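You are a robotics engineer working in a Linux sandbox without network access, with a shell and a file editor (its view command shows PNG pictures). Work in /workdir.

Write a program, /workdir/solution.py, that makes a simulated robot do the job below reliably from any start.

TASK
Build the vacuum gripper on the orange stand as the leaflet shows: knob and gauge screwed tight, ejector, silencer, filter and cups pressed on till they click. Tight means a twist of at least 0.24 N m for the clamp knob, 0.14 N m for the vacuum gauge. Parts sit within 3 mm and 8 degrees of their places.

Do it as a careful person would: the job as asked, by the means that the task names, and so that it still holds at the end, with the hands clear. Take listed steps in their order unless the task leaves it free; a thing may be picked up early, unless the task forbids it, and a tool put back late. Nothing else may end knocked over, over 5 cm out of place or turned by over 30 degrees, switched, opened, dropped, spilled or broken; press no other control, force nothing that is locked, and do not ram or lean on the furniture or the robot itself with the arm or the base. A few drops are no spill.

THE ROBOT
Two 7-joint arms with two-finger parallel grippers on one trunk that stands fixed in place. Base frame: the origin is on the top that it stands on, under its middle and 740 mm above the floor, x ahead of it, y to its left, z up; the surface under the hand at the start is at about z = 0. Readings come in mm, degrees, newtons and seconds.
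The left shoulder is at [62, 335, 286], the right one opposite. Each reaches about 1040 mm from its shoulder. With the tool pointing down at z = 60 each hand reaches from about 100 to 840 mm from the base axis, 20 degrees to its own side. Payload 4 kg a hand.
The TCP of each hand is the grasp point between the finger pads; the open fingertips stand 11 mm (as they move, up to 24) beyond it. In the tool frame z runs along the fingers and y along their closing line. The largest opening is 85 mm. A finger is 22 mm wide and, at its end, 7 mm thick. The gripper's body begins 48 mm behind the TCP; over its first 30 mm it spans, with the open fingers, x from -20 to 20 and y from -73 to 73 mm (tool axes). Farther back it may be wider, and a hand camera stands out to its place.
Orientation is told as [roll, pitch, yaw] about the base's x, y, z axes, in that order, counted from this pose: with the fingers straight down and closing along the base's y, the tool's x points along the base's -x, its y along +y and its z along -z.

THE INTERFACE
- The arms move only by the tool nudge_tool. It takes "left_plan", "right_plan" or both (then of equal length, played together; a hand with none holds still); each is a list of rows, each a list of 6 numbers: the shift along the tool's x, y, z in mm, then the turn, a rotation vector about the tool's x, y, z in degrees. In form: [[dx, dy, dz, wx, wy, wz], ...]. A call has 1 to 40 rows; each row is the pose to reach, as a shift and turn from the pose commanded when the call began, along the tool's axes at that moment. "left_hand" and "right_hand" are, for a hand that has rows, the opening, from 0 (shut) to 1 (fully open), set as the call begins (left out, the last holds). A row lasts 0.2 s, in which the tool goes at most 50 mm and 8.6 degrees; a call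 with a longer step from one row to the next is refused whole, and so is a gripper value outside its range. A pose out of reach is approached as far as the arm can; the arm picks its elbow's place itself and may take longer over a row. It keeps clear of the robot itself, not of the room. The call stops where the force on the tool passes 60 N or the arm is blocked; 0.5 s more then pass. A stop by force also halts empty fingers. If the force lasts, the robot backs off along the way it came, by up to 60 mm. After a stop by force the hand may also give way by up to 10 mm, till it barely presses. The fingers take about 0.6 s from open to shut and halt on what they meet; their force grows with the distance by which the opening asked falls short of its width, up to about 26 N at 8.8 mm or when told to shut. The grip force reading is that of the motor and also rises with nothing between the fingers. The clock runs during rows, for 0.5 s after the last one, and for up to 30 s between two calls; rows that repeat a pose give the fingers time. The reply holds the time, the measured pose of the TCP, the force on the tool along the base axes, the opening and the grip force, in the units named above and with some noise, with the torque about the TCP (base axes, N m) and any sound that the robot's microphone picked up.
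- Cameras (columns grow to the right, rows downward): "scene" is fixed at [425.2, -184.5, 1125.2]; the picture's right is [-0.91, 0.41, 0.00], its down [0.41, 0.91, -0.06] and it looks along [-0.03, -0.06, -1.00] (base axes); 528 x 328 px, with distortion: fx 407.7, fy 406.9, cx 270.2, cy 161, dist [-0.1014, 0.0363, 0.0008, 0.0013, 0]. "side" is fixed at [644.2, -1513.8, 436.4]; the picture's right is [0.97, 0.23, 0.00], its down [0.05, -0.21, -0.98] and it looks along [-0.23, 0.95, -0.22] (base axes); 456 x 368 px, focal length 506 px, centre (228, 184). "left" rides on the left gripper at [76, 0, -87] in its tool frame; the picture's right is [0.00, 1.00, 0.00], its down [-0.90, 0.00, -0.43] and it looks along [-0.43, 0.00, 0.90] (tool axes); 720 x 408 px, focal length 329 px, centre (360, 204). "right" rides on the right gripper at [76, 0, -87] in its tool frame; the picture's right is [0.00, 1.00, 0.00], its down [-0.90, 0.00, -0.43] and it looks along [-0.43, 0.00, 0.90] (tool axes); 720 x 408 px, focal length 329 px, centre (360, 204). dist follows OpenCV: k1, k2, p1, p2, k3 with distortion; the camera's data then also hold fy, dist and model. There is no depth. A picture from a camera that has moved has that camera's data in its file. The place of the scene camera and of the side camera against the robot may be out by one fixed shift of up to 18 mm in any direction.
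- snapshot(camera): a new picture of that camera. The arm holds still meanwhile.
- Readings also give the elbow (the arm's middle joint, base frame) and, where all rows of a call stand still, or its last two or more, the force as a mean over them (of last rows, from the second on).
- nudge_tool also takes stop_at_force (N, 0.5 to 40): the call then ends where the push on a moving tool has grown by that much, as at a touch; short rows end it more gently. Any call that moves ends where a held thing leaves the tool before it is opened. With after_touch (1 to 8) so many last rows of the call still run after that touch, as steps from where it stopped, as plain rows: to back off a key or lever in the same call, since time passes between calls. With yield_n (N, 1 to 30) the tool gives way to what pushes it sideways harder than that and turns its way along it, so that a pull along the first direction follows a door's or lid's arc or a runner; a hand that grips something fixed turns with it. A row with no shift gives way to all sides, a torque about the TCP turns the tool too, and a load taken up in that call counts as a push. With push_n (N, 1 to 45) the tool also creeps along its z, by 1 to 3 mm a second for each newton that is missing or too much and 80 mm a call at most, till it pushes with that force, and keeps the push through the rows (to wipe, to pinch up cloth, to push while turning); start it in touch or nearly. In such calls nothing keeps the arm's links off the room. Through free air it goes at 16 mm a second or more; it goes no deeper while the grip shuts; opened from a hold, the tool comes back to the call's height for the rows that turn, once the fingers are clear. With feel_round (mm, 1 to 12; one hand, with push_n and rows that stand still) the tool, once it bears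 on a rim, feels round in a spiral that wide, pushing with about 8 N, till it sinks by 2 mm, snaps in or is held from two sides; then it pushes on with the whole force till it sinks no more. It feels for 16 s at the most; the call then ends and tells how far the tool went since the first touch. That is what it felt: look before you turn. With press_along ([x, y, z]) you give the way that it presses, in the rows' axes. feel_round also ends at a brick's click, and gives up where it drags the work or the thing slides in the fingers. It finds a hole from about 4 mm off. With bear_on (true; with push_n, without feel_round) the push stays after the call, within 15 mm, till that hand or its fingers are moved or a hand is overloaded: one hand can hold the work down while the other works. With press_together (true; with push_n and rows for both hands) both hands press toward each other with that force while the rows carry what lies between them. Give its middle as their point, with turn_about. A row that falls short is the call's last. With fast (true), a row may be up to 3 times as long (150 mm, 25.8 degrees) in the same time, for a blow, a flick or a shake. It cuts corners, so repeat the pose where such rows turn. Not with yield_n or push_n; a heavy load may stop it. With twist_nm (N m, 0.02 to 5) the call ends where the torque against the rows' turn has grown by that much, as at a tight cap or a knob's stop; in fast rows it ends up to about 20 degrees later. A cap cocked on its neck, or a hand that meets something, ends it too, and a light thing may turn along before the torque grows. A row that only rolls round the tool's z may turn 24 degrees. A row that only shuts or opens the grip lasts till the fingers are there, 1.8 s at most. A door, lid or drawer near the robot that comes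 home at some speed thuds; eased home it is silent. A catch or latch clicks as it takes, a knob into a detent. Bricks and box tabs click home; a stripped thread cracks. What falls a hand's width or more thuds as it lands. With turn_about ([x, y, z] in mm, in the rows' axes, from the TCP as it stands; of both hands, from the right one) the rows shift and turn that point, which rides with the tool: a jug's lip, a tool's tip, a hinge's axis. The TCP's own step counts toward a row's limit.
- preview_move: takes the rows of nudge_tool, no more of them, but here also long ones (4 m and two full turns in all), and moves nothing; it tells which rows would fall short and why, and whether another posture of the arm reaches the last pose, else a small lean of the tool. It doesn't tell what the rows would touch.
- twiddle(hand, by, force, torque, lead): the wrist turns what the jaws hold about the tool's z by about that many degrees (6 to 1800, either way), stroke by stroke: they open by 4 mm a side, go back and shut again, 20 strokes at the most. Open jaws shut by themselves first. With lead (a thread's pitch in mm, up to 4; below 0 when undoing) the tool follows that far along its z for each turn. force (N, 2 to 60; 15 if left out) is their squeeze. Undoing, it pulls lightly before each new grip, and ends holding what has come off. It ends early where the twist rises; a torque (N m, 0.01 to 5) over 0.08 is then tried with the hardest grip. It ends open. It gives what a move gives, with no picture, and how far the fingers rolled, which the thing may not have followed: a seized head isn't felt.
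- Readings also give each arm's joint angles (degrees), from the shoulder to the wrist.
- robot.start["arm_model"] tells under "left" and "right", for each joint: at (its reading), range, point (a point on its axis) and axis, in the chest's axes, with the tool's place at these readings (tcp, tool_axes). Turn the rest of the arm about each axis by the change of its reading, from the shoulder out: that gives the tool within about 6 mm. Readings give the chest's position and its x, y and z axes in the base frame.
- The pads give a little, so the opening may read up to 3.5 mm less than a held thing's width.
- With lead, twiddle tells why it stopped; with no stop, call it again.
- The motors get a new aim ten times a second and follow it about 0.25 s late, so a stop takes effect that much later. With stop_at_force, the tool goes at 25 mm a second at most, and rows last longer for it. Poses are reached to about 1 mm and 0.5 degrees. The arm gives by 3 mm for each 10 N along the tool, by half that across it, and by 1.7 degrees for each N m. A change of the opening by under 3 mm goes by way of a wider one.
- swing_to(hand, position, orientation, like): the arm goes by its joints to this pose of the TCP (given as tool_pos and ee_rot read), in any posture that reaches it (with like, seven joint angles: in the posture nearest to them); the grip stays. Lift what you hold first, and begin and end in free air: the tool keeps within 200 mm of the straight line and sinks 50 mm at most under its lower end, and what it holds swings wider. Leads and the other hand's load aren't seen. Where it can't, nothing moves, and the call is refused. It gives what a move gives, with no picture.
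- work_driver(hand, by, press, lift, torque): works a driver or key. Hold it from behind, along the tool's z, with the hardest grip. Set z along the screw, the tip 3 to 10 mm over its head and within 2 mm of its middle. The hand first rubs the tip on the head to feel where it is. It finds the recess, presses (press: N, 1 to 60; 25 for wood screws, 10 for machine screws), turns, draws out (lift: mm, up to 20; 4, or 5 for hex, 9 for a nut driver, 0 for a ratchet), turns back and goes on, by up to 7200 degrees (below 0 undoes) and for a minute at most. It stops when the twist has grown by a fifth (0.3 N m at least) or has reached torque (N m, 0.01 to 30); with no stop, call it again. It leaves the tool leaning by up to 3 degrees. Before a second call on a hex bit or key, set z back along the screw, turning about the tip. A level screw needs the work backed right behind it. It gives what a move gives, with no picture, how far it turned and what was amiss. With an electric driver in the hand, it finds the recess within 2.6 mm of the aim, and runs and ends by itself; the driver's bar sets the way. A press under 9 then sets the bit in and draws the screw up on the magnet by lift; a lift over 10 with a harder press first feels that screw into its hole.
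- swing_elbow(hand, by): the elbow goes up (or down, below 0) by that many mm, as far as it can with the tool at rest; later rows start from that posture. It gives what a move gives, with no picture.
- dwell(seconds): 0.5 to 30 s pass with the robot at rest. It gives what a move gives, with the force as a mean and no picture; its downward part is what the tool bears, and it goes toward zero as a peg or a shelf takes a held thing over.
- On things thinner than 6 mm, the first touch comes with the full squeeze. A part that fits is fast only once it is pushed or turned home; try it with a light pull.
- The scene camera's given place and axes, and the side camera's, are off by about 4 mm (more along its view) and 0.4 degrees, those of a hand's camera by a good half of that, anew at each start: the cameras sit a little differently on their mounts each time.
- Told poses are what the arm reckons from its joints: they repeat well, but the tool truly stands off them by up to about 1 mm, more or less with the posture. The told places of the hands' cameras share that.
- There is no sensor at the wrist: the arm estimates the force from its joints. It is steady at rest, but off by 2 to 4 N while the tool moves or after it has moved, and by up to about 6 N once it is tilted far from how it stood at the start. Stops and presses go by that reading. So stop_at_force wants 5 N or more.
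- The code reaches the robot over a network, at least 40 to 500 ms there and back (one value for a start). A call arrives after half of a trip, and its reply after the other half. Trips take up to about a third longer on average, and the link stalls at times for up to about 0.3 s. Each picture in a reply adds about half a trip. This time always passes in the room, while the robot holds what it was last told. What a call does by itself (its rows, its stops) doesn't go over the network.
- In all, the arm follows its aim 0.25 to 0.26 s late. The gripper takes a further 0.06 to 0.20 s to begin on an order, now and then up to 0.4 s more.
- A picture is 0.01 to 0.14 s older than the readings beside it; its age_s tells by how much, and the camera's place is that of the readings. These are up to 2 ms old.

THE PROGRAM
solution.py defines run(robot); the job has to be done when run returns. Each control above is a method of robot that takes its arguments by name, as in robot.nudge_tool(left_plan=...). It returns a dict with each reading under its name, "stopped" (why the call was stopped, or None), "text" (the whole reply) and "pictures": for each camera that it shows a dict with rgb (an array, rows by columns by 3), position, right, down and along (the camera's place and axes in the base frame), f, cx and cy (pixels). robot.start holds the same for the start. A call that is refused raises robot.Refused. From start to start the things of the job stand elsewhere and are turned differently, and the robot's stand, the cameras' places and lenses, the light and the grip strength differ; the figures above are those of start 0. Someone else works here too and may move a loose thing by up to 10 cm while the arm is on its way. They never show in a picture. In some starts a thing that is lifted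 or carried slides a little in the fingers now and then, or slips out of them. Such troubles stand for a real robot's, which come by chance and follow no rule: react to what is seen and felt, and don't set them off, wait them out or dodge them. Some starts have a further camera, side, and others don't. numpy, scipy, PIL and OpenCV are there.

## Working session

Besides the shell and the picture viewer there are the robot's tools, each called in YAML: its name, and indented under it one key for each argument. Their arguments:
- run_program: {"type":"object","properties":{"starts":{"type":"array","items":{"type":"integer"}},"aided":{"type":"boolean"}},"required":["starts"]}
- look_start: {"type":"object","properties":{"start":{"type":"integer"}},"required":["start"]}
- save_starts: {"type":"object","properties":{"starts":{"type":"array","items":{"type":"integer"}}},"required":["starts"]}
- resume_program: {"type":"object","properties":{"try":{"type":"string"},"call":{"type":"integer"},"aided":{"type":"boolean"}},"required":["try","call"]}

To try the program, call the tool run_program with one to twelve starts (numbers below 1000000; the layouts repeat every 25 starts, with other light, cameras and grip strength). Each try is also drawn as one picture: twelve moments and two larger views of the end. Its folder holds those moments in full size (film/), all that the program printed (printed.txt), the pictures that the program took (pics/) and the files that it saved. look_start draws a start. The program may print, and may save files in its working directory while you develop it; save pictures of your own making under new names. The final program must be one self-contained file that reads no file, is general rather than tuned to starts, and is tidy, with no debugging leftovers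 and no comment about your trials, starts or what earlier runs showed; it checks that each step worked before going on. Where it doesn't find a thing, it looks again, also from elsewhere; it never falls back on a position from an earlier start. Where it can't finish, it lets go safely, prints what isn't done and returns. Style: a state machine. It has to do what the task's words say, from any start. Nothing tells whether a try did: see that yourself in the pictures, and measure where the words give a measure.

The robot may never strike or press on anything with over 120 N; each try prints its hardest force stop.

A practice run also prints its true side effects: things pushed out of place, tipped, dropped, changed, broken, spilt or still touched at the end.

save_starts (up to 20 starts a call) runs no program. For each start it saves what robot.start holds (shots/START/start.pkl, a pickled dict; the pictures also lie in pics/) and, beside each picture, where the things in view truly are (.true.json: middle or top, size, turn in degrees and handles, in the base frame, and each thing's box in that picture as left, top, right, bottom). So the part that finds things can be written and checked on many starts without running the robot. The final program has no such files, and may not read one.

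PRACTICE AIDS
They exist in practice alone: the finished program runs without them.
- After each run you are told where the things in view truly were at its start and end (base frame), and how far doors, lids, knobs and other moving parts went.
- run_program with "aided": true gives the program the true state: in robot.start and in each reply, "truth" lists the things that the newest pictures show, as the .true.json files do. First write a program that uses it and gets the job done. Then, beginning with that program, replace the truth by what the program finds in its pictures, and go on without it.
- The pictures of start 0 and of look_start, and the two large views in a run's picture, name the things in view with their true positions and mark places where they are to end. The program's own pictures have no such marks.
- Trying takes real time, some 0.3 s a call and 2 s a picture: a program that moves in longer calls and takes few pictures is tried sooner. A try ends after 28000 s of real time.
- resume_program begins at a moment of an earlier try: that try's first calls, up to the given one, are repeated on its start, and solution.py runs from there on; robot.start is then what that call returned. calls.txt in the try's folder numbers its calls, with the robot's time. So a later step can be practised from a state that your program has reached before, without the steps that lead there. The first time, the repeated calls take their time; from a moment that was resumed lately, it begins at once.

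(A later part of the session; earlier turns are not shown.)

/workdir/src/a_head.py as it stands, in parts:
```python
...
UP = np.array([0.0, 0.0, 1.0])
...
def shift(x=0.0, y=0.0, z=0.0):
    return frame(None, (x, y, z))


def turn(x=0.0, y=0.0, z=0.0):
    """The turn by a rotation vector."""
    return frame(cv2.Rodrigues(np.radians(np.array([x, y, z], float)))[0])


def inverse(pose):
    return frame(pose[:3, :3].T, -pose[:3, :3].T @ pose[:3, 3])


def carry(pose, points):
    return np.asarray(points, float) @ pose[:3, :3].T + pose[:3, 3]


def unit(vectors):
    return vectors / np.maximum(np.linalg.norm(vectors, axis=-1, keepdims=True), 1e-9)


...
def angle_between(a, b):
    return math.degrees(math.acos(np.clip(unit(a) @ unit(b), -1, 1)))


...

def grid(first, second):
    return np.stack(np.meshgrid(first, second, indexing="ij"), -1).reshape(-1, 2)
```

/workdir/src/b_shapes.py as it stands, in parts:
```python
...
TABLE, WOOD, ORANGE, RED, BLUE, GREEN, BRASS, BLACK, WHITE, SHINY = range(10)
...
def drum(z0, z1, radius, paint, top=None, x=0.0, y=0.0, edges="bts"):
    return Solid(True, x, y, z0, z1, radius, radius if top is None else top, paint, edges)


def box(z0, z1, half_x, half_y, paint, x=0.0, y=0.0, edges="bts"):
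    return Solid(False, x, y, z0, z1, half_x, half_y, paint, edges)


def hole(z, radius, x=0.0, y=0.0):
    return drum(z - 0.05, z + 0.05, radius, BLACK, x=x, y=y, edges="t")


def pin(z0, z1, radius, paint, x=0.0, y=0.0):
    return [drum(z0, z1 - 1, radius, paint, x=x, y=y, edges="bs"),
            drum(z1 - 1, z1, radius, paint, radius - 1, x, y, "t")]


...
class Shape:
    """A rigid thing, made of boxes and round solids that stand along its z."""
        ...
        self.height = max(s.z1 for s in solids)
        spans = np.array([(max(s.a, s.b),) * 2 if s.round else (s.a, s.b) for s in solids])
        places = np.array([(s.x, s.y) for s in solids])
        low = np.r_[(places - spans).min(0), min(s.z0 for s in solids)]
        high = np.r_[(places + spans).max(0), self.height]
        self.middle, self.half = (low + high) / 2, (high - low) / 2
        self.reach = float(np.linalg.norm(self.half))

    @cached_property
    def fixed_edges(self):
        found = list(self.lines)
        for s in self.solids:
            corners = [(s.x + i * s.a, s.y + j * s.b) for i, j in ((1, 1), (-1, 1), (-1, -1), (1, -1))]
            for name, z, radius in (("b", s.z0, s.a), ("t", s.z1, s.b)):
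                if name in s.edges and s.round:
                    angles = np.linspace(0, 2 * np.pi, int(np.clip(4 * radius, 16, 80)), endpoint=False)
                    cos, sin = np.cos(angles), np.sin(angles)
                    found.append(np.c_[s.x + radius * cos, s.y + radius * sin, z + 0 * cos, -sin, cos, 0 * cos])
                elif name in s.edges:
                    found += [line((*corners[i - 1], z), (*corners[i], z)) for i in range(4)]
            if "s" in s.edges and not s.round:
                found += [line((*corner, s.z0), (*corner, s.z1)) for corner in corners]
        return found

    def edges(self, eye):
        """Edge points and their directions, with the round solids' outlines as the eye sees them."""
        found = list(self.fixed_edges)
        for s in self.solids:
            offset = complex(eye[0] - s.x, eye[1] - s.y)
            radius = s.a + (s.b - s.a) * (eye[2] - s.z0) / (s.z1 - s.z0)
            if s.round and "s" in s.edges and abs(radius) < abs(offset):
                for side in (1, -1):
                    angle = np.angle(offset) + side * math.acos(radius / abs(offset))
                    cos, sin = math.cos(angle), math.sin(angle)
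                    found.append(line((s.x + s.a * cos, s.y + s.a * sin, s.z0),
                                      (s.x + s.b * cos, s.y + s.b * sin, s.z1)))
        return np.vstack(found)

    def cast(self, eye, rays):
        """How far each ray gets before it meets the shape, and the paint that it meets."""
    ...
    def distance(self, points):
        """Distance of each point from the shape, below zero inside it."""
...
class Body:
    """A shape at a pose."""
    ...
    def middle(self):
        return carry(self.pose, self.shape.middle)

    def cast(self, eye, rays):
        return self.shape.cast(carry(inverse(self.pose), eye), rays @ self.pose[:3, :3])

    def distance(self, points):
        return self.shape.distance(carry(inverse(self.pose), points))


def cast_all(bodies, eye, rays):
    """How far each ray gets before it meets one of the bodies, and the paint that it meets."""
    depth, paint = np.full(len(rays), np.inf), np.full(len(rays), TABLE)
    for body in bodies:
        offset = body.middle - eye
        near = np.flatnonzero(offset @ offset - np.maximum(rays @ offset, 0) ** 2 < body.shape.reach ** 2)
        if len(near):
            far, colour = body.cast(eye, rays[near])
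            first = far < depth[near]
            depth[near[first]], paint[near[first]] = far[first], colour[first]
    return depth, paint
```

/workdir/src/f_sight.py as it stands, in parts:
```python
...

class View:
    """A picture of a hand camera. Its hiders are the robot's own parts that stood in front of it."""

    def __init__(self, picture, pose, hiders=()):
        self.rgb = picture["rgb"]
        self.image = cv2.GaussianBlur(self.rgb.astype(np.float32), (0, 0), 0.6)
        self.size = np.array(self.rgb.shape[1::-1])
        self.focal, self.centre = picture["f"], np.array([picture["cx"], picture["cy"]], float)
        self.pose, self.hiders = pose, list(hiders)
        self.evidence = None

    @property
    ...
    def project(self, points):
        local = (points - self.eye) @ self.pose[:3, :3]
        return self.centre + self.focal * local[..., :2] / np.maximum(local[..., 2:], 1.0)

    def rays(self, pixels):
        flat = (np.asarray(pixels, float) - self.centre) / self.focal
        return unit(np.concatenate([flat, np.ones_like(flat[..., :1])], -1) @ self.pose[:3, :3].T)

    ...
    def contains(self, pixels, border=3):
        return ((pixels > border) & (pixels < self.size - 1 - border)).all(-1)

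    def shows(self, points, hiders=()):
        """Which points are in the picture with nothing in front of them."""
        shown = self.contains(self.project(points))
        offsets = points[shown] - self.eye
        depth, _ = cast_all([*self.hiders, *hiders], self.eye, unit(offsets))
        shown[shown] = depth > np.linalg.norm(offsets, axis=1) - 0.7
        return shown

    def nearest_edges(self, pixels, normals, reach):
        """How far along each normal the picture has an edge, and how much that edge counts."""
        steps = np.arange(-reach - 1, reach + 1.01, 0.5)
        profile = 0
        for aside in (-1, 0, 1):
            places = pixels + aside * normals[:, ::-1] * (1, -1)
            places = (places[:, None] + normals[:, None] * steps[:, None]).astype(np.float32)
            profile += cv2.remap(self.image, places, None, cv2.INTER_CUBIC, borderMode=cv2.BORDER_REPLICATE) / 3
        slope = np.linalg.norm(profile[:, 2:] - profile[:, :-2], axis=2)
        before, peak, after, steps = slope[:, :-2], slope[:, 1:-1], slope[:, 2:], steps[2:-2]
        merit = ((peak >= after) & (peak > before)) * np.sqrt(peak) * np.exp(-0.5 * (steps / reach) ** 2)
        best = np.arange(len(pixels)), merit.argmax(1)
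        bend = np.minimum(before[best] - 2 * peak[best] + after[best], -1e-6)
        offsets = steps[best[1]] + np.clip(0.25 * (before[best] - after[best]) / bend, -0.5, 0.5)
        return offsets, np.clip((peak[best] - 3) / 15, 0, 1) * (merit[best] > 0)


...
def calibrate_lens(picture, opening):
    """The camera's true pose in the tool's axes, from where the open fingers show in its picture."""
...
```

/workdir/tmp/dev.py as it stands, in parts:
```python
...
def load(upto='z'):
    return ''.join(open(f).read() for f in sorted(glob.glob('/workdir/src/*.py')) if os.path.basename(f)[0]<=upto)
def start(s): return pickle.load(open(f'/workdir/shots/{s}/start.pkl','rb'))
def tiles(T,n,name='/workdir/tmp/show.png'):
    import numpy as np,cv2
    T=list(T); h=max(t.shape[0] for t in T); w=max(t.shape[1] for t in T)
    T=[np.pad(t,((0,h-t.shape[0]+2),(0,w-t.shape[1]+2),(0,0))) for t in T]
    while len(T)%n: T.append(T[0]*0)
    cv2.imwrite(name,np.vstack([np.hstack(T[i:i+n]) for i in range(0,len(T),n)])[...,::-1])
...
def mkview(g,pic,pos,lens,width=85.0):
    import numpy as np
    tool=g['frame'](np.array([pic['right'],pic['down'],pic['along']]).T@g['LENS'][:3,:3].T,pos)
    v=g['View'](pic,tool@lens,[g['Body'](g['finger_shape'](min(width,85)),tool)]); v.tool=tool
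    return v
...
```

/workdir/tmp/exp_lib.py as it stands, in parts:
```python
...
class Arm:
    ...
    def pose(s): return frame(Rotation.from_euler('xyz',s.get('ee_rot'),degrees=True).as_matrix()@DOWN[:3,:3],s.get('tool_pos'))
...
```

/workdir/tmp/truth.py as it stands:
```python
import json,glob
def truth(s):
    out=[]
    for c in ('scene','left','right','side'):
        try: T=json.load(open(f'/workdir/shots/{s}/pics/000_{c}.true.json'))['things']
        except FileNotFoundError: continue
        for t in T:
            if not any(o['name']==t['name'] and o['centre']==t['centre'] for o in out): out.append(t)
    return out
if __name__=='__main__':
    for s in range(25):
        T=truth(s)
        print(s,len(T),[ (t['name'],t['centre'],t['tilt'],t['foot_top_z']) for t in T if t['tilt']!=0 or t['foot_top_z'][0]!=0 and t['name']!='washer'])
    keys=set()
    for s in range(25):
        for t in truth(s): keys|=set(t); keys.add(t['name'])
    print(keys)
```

View /workdir/tmp/show.png

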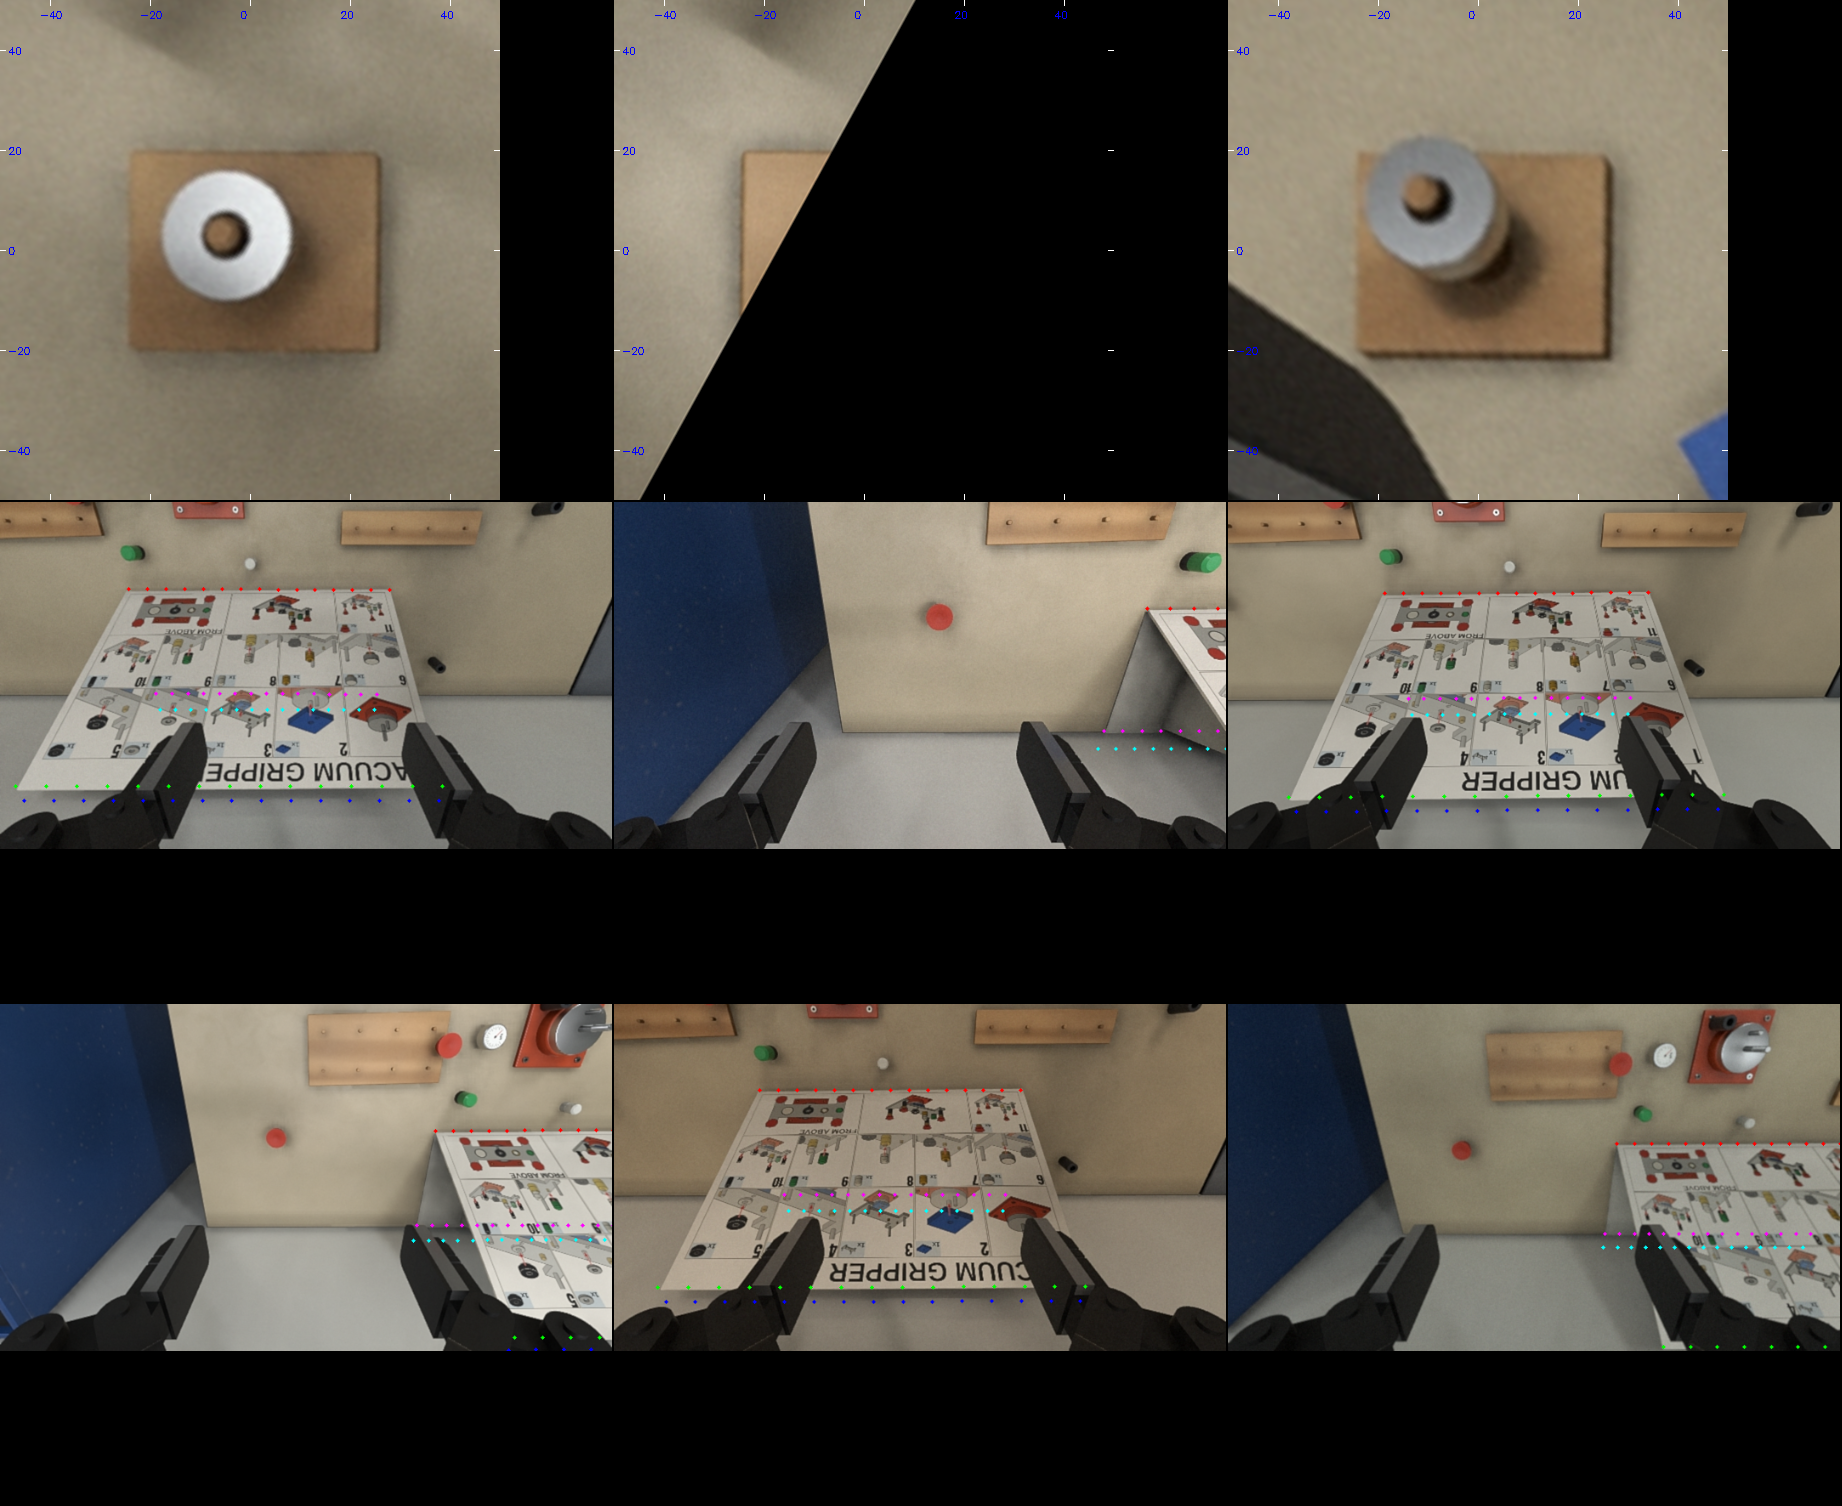

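```bash
cd /workdir; cat > src/c_kit.py <<'EOF'
# ---------------------------------------------------------------- the kit

STEMS = [(i * 88.0, j * 48.0) for i in (1, -1) for j in (1, -1)]
GAUGE_AT, EJECTOR_AT, FILTER_AT, PIN_AT = 58.0, -46.0, -88.0, -19.0


def tray_shape(half_width, rows):
    pegs = [drum(9, 17, 2.4, WOOD, x=x, y=y, edges="") for x in (-78, -26, 26, 78) for y in rows]
    return Shape([box(0, 9, 99.5, half_width, WOOD, edges="t"), *pegs])


SHAPES = {
    "stand": Shape([box(0, 8, 49.8, 49.8, ORANGE), drum(8, 28, 34, ORANGE, edges="b"), drum(28, 40, 31.4, SHINY),
                    *pin(40, 81, 4, SHINY), *pin(40, 61, 3, SHINY, y=PIN_AT)]),
    "wide tray": tray_shape(47.5, (-26, 26)),
    "narrow tray": tray_shape(21.5, (0,)),
    "washer rest": Shape([box(0, 4, 24.8, 19.8, WOOD, edges="t"), drum(4, 13, 7, WOOD, edges=""),
                          drum(13, 19, 3.4, WOOD, edges="t")]),
    "adapter plate": Shape([box(0, 12, 27, 27, BLUE), hole(12, 4.6), hole(12, 3.6, y=PIN_AT)]),
    "gripper frame": Shape(
        [box(0, 12, 74.8, 26, WHITE, edges="t"), box(0, 12, 12.8, 60.6, WHITE, x=87.6, edges="t"),
         box(0, 12, 12.8, 60.6, WHITE, x=-87.6, edges="t"), hole(12, 4.6), hole(12, 3.6, y=PIN_AT),
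         *pin(12, 20.7, 4.9, BRASS, x=GAUGE_AT), *pin(12, 21, 4.9, BRASS, x=EJECTOR_AT),
         *pin(12, 21, 2.9, BRASS, x=FILTER_AT), *(s for x, y in STEMS for s in pin(12, 58, 4, SHINY, x, y))]),
    "washer": Shape([drum(0, 4, 11.9, WHITE), hole(4, 4.6), hole(0, 4.6)]),
    "clamp knob": Shape([drum(0, 5, 12, BLACK), drum(5, 16, 15.8, BLACK), hole(16, 4.6), hole(0, 4.6)]),
    "vacuum gauge": Shape([drum(0, 10.7, 9.6, BRASS), drum(10.7, 25.7, 16.4, SHINY),
                           drum(25.7, 27, 16.4, WHITE, 15, edges="t"), hole(0, 5.3)]),
    "ejector": Shape([drum(0, 25, 10.9, BRASS), *pin(25, 34, 3.2, BRASS), hole(0, 5.3)]),
    "silencer": Shape([drum(0, 22, 8, WHITE), drum(22, 24, 8, WHITE, 6, edges="t"), hole(0, 3.6)]),
    "air filter": Shape([drum(0, 10.3, 10.4, BLACK), drum(10.3, 28.7, 10.4, GREEN, edges="ts"),
                         drum(28.7, 32, 10.4, GREEN, 7.5, edges="t")]),
    "stem sleeve": Shape([drum(0, 36, 8.9, BLACK), hole(36, 4.6), hole(0, 4.6)]),
    "suction cup": Shape([drum(0, 11, 8.9, BRASS, edges="bs"), drum(11, 15.8, 9, RED, 13.9, edges="t"),
                          drum(15.8, 19.5, 13.9, RED, 9, edges=""), drum(19.5, 27, 9, RED, 16.1, edges="t"),
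                          hole(0, 4.4)]),
}


EOF
cat > tmp/m9.py <<'EOF'
from dev import *
from truth import truth
exec(load('f')); g=globals()
np.set_printoptions(suppress=True,precision=2,linewidth=160)
S={}
REF=[]
for s in range(65):
    st=start(s); Tr=[t for t in truth(s) if t['name'] in SHAPES and t['tilt']==0]
    for h in ('left','right'):
        v=mkview(g,st['pictures'][h],st[h+'_tool_pos'],calibrate_lens(st['pictures'][h],85))
        names={(t['name'],tuple(t['centre'])) for t in __import__('json').load(open(f'shots/{s}/pics/000_{h}.true.json'))['things']}
        c=np.log(v.image+6)
        for t in Tr:
            if (t['name'],tuple(t['centre'])) not in names or t['foot_top_z'][0] not in (0,13): continue
            b=Body(SHAPES[t['name']],shift(*t['centre'][:2],t['foot_top_z'][0])@turn(z=t['yaw']))
            uv=v.project(b.middle)
            if not v.contains(uv,15) or not v.shows(b.middle[None])[0]: continue
            r=int(b.shape.reach*329/np.linalg.norm(b.middle-v.eye)*1.3)+(25 if t['name']!='washer' else 45)
            x0,y0=np.maximum(uv.astype(int)-r,0); x1,y1=np.minimum(uv.astype(int)+r,v.size)
            px=grid(np.arange(y0,y1),np.arange(x0,x1))[:,::-1]
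            d,p=b.cast(v.eye,v.rays(px)); p=p.reshape(y1-y0,x1-x0); cc=c[y0:y1,x0:x1]
            bg=cc[p==TABLE]; ref=np.median(bg,0)
            if np.median(np.abs((bg-ref)[:,2]-(bg-ref)[:,0]))>0.03: continue
            REF.append(ref)
            e=cc-ref; f=np.stack([e.mean(-1),e[...,0]-e[...,1],e[...,2]-e[...,1]],-1)
            for k in np.unique(p):
                m=cv2.erode((p==k).astype(np.uint8),np.ones((3,3)))>0
                if k==TABLE: m&=cv2.dilate((p!=k).astype(np.uint8),np.ones((15,15)))>0
                if m.sum()>3: S.setdefault((int(k),t['name'] if k else ''),[]).append(f[m][np.random.permutation(m.sum())[:60]])
N='TABLE WOOD ORANGE RED BLUE GREEN BRASS BLACK WHITE SHINY'.split()
im=np.full((900,1800,3),255,np.uint8); COL=[(170,150,100),(200,130,60),(255,120,0),(220,0,0),(0,0,255),(0,170,0),(200,200,0),(0,0,0),(0,200,200),(200,0,200)]
for (k,n),L in sorted(S.items()):
    F=np.vstack(L); print(N[k],n,len(L),np.percentile(F,5,0),np.median(F,0),np.percentile(F,95,0))
    for l,u,w in F[:1500]:
        cv2.circle(im,(int(400+u*350),int(400-w*350)),1,COL[k],-1); cv2.circle(im,(int(1600+l*300),int(450-(w-u)*300)),1,COL[k],-1)
cv2.imwrite('tmp/show.png',im[...,::-1])
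R=np.array(REF); print(np.exp(R).min(0),np.exp(R).max(0),np.percentile(R[:,0]-R[:,1],(0,50,100)),np.percentile(R[:,2]-R[:,1],(0,50,100)))
EOF
python3 tmp/m9.py
```

```text
TABLE  564 [-0.36 -0.02 -0.02] [-0.06 -0.   -0.  ] [0.04 0.03 0.02]
RED suction cup 171 [-0.87  0.62 -0.1 ] [-0.5   0.8  -0.03] [-0.36  0.91  0.02]
BLUE adapter plate 30 [-0.87 -0.53  0.46] [-0.28 -0.42  0.6 ] [-0.14 -0.25  0.67]
GREEN air filter 53 [-0.97 -0.89 -0.39] [-0.49 -0.67 -0.33] [ 0.08 -0.11 -0.  ]
BRASS ejector 39 [-1.02  0.09 -1.3 ] [-0.39  0.13 -0.77] [-0.14  0.22 -0.4 ]
BRASS gripper frame 10 [-1.35 -0.07 -1.  ] [-0.44  0.13 -0.5 ] [ 0.29  0.21 -0.01]
BRASS suction cup 65 [-1.43  0.   -1.19] [-1.24  0.25 -0.8 ] [-0.02  0.36 -0.  ]
BRASS vacuum gauge 1 [-1.16  0.03 -0.16] [-1.01  0.07 -0.1 ] [-0.84  0.08 -0.03]
BLACK adapter plate 30 [-1.94 -0.93  0.13] [-1.31 -0.46  0.7 ] [-0.59 -0.04  0.98]
BLACK air filter 40 [-1.66 -0.17 -0.18] [-1.4  -0.01 -0.04] [0.14 0.07 0.11]
BLACK clamp knob 18 [-1.63 -0.1   0.01] [-0.88 -0.07  0.16] [-0.53  0.01  0.2 ]
BLACK gripper frame 10 [-1.4  -0.09  0.01] [-0.88 -0.05  0.07] [-0.28 -0.01  0.15]
BLACK stem sleeve 153 [-2.21 -0.1  -0.03] [-1.18 -0.03  0.08] [-0.59  0.04  0.2 ]
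BLACK washer 9 [-0.78 -0.03 -0.14] [-0.28  0.11 -0.06] [0.   0.16 0.11]
WHITE gripper frame 10 [-0.44 -0.1   0.05] [ 0.22 -0.09  0.16] [ 0.45 -0.03  0.18]
WHITE silencer 50 [-0.45 -0.08  0.02] [ 0.22 -0.06  0.1 ] [ 0.35 -0.    0.13]
WHITE vacuum gauge 31 [ 0.08 -0.1   0.11] [ 0.36 -0.07  0.14] [ 0.46 -0.03  0.16]
WHITE washer 9 [ 0.05 -0.09  0.1 ] [ 0.37 -0.07  0.14] [ 0.53 -0.03  0.18]
SHINY gripper frame 10 [-0.68 -0.09 -0.01] [-0.35 -0.05  0.1 ] [0.22 0.01 0.17]
SHINY vacuum gauge 28 [-0.47 -0.02 -0.03] [-0.36  0.   -0.  ] [-0.27  0.02  0.03]
[107.56  95.73  73.97] [243.04 225.11 196.2 ] [-0.03  0.09  0.21] [-0.29 -0.17 -0.06]
```

View /workdir/tmp/show.png

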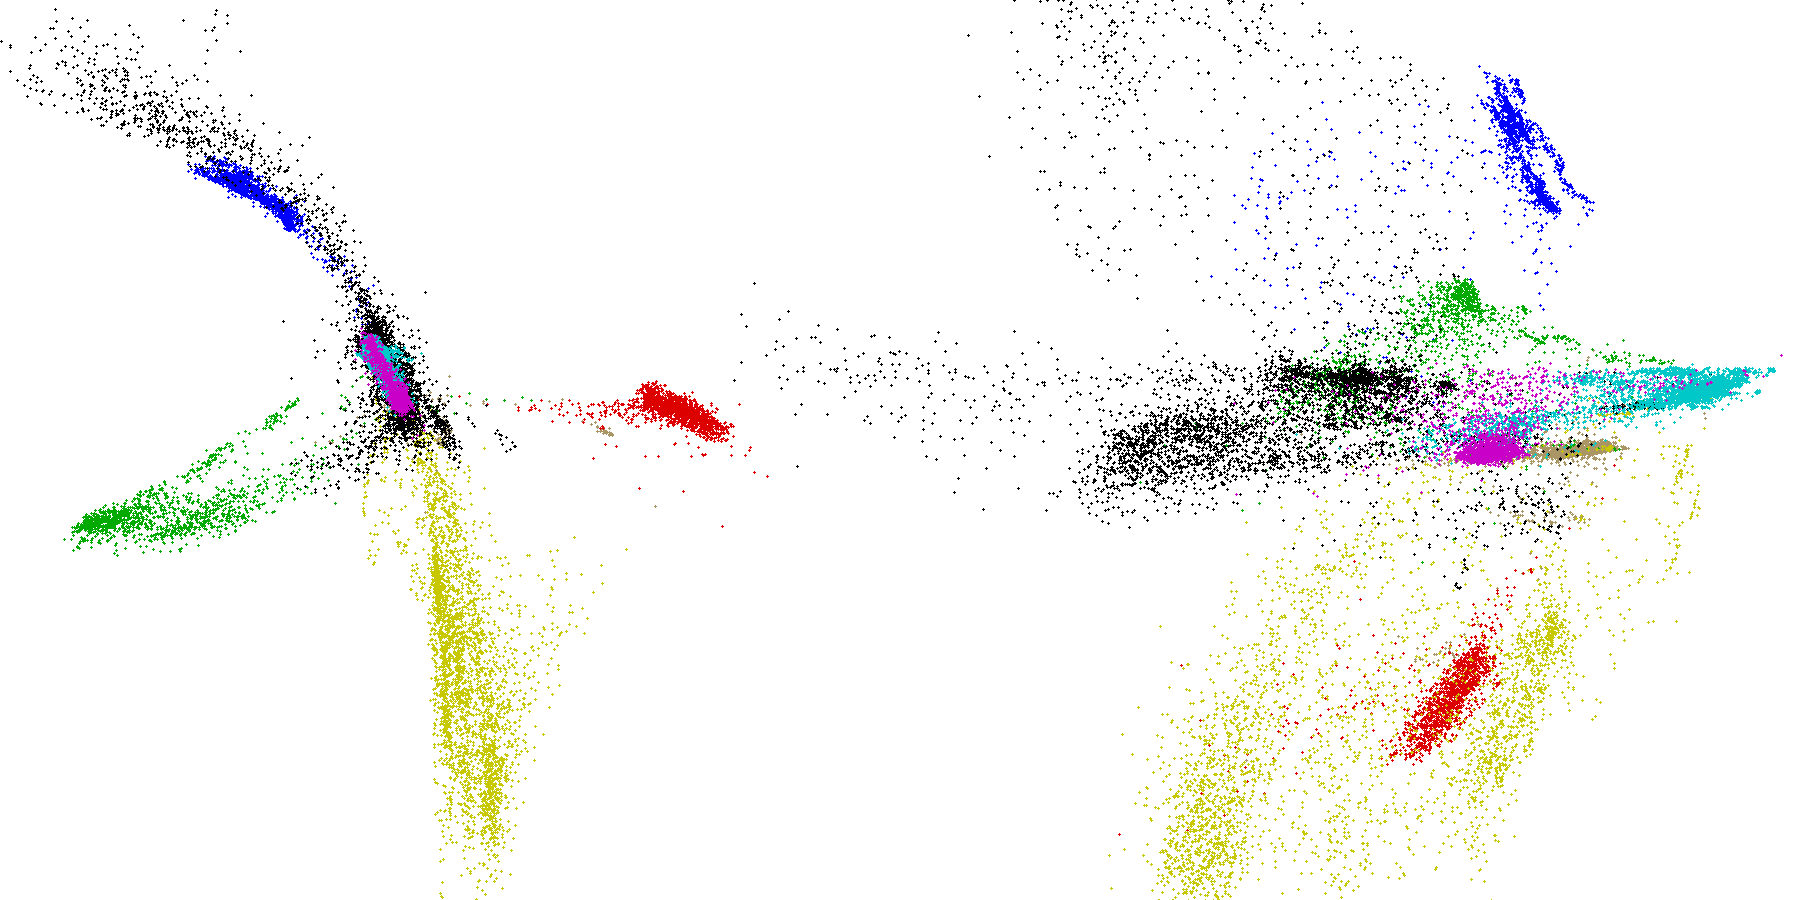

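```bash
cd /workdir; python3 - <<'EOF'
s=open('src/a_head.py').read()
s=s.replace('''def inverse(pose):''','''def along(origin, direction):
    """A pose at the origin whose z has been tipped into the direction by the shortest way."""
    axis = np.cross(UP, direction)
    axis = unit(axis) if np.linalg.norm(axis) > 1e-6 else np.array([1.0, 0.0, 0.0])
    return shift(*origin) @ turn(*axis * angle_between(UP, direction))


def inverse(pose):''')
s=s.replace('''def grid(first, second):
    return np.stack(np.meshgrid(first, second, indexing="ij"), -1).reshape(-1, 2)
''','''def tilt_of(pose):
    return angle_between(pose[:3, 2], UP)


def grid(*axes):
    return np.stack(np.meshgrid(*axes, indexing="ij"), -1).reshape(-1, len(axes))
''')
open('src/a_head.py','w').write(s)
s=open('src/b_shapes.py').read()
s=s.replace('''    def edges(self, eye):''','''    @cached_property
    def balls(self):
        """Balls (x, y, z, radius) that about fill the shape."""
        def spaced(low, high, radius):
            count = max(1, math.ceil((high - low) / radius) - 1)
            return np.linspace(low + radius, high - radius, count)

        found = []
        for s in self.solids:
            half_x, half_y = (max(s.a, s.b),) * 2 if s.round else (s.a, s.b)
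            radius = min(half_x, half_y, (s.z1 - s.z0) / 2)
            if radius > 1:
                places = grid(spaced(-half_x, half_x, radius), spaced(-half_y, half_y, radius),
                              spaced(s.z0, s.z1, radius))
                if s.round:
                    out = np.linalg.norm(places[:, :2], axis=1, keepdims=True)
                    places[:, :2] *= np.minimum(1, (half_x - radius) / np.maximum(out, 1e-6))
                found.append(np.c_[places + (s.x, s.y, 0), np.full(len(places), radius)])
        return np.vstack(found)

    def edges(self, eye):''')
s=s.replace('''        return self.shape.distance(carry(inverse(self.pose), points))
''','''        return self.shape.distance(carry(inverse(self.pose), points))

    def balls(self):
        return carry_balls(self.pose, self.shape.balls)


def carry_balls(pose, balls):
    return np.c_[carry(pose, balls[:, :3]), balls[:, 3]]


def clearance(balls, bodies, enough=30.0):
    """The narrowest gap between the balls and the bodies, as far as it is less than enough."""
    for body in bodies:
        near = balls[np.linalg.norm(balls[:, :3] - body.middle, axis=1) - balls[:, 3] < body.shape.reach + enough]
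        if len(near):
            enough = min(enough, float((body.distance(near[:, :3]) - near[:, 3]).min()))
    return enough
''')
open('src/b_shapes.py','w').write(s)

s=open('src/f_sight.py').read()
s=s.replace('''        self.evidence = None
''','''        self.paints = None
''')
s=s.replace('''    def nearest_edges(''','''    def table_colour(self):
        """The logarithm of the colour that prevails on the table right in front of the robot."""
        points = grid(np.arange(100, 400, 6), np.arange(-400, 400, 6), [0.0])
        columns, rows = self.project(points[self.shows(points)]).astype(int).T
        colours = np.log(self.image[rows, columns] + 6)
        return np.median(colours - colours[:, 1:2], axis=0) + np.median(colours[:, 1])

    def judge_paints(self, table_colour):
        """Rates each pixel from -1 to 1 for each paint, by its colour against the table around it."""
        colours = np.log(self.image + 6) - table_colour.astype(np.float32)
        coarse = cv2.resize(colours, tuple(self.size // 6), interpolation=cv2.INTER_AREA)
        local = np.zeros_like(coarse)
        for width in (40, 10):
            light, red, blue = tones(coarse - local)
            plain = ((np.hypot(red, blue) < 0.07) & (np.abs(light) < 0.2 + width / 80)).astype(np.float32)
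            total = cv2.GaussianBlur(coarse * plain[..., None], (0, 0), width) + 0.02 * local
            local = total / (cv2.GaussianBlur(plain, (0, 0), width)[..., None] + 0.02)
        light, red, blue = tones(colours - cv2.resize(local, tuple(self.size)))
        rules = {
            TABLE: (ramp(np.hypot(red, blue) + 0.1 * np.minimum(light, 0), 0.11, 0.05), ramp(light, -0.9, -0.6)),
            WOOD: (ramp(red, 0.05, 0.13), ramp(red, 0.45, 0.33), ramp(blue + red, -0.25, -0.12), ramp(blue, 0, -0.06)),
            ORANGE: (ramp(red, 0.3, 0.45), ramp(blue + red, 0, 0.2)),
            RED: (ramp(red, 0.3, 0.5), ramp(blue + 0.13 * red, -0.04, 0.04)),
            BLUE: (ramp(blue, 0.27, 0.42), ramp(light, -1.1, -0.8)),
            GREEN: (ramp(red, -0.15, -0.3), ramp(blue, 0.15, 0)),
            BRASS: (ramp(blue + red, -0.12, -0.28), ramp(red, -0.2, -0.05)),
            BLACK: (ramp(light - 2 * np.clip(blue, 0, 0.15), -0.6, -0.9), ramp(red, 0.35, 0.2), ramp(blue, -0.4, -0.2)),
            WHITE: (ramp(blue - red + 0.2 * np.maximum(light, 0), 0.06, 0.14), ramp(light, -0.75, -0.45),
                    ramp(np.abs(blue), 0.33, 0.25), ramp(np.abs(red), 0.25, 0.17)),
            SHINY: (0 * light,)}
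        self.paints = np.stack([np.min(rules[paint], axis=0) for paint in sorted(rules)]).astype(np.float32)

    def nearest_edges(''')
s=s.replace('''class View:''','''def ramp(values, low, high):
    """Runs from -1 at low to 1 at high."""
    return np.clip((values - low) * (2 / (high - low)) - 1, -1, 1)


def tones(colours):
    """Lightness, and red and blue against green, from the logarithms of colours."""
    return colours.mean(-1), colours[..., 0] - colours[..., 1], colours[..., 2] - colours[..., 1]


class View:''')
open('src/f_sight.py','w').write(s)
EOF
cat > tmp/t_paint.py <<'EOF'
from dev import *
exec(load('f')); g=globals()
COL=np.array([(200,190,160),(200,130,60),(255,140,0),(220,0,60),(0,0,255),(0,170,0),(230,230,0),(0,0,0),(255,255,255),(120,120,120)],np.uint8)
def labels(v):
    p=v.paints.copy(); p[RED]*=1.01; return COL[p.argmax(0)]
if __name__=='__main__':
  T=[]
  for s,h in ((25,'right'),(27,'right'),(37,'right'),(41,'right'),(55,'right'),(59,'right')):
    st=start(s); v=mkview(g,st['pictures'][h],st[h+'_tool_pos'],calibrate_lens(st['pictures'][h],85))
    t=time.time(); v.judge_paints(v.table_colour()); print(time.time()-t,np.exp(v.table_colour()))
    T+=[v.rgb[:230,130:],labels(v)[:230,130:]]
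  tiles(T[0:6:2]+T[1:6:2]+T[6::2]+T[7::2],3)
EOF
python3 tmp/t_paint.py
```

```text
0.10370898246765137 [156.08426  138.8285   109.665504]
0.03958320617675781 [208.12871 183.71814 152.3887 ]
0.034897565841674805 [151.71637 138.32692 118.81055]
0.03327298164367676 [159.6024   143.07057  118.355865]
0.034746408462524414 [215.29564 179.37267 134.30612]
0.043981075286865234 [168.2124  166.51884 146.22556]
```

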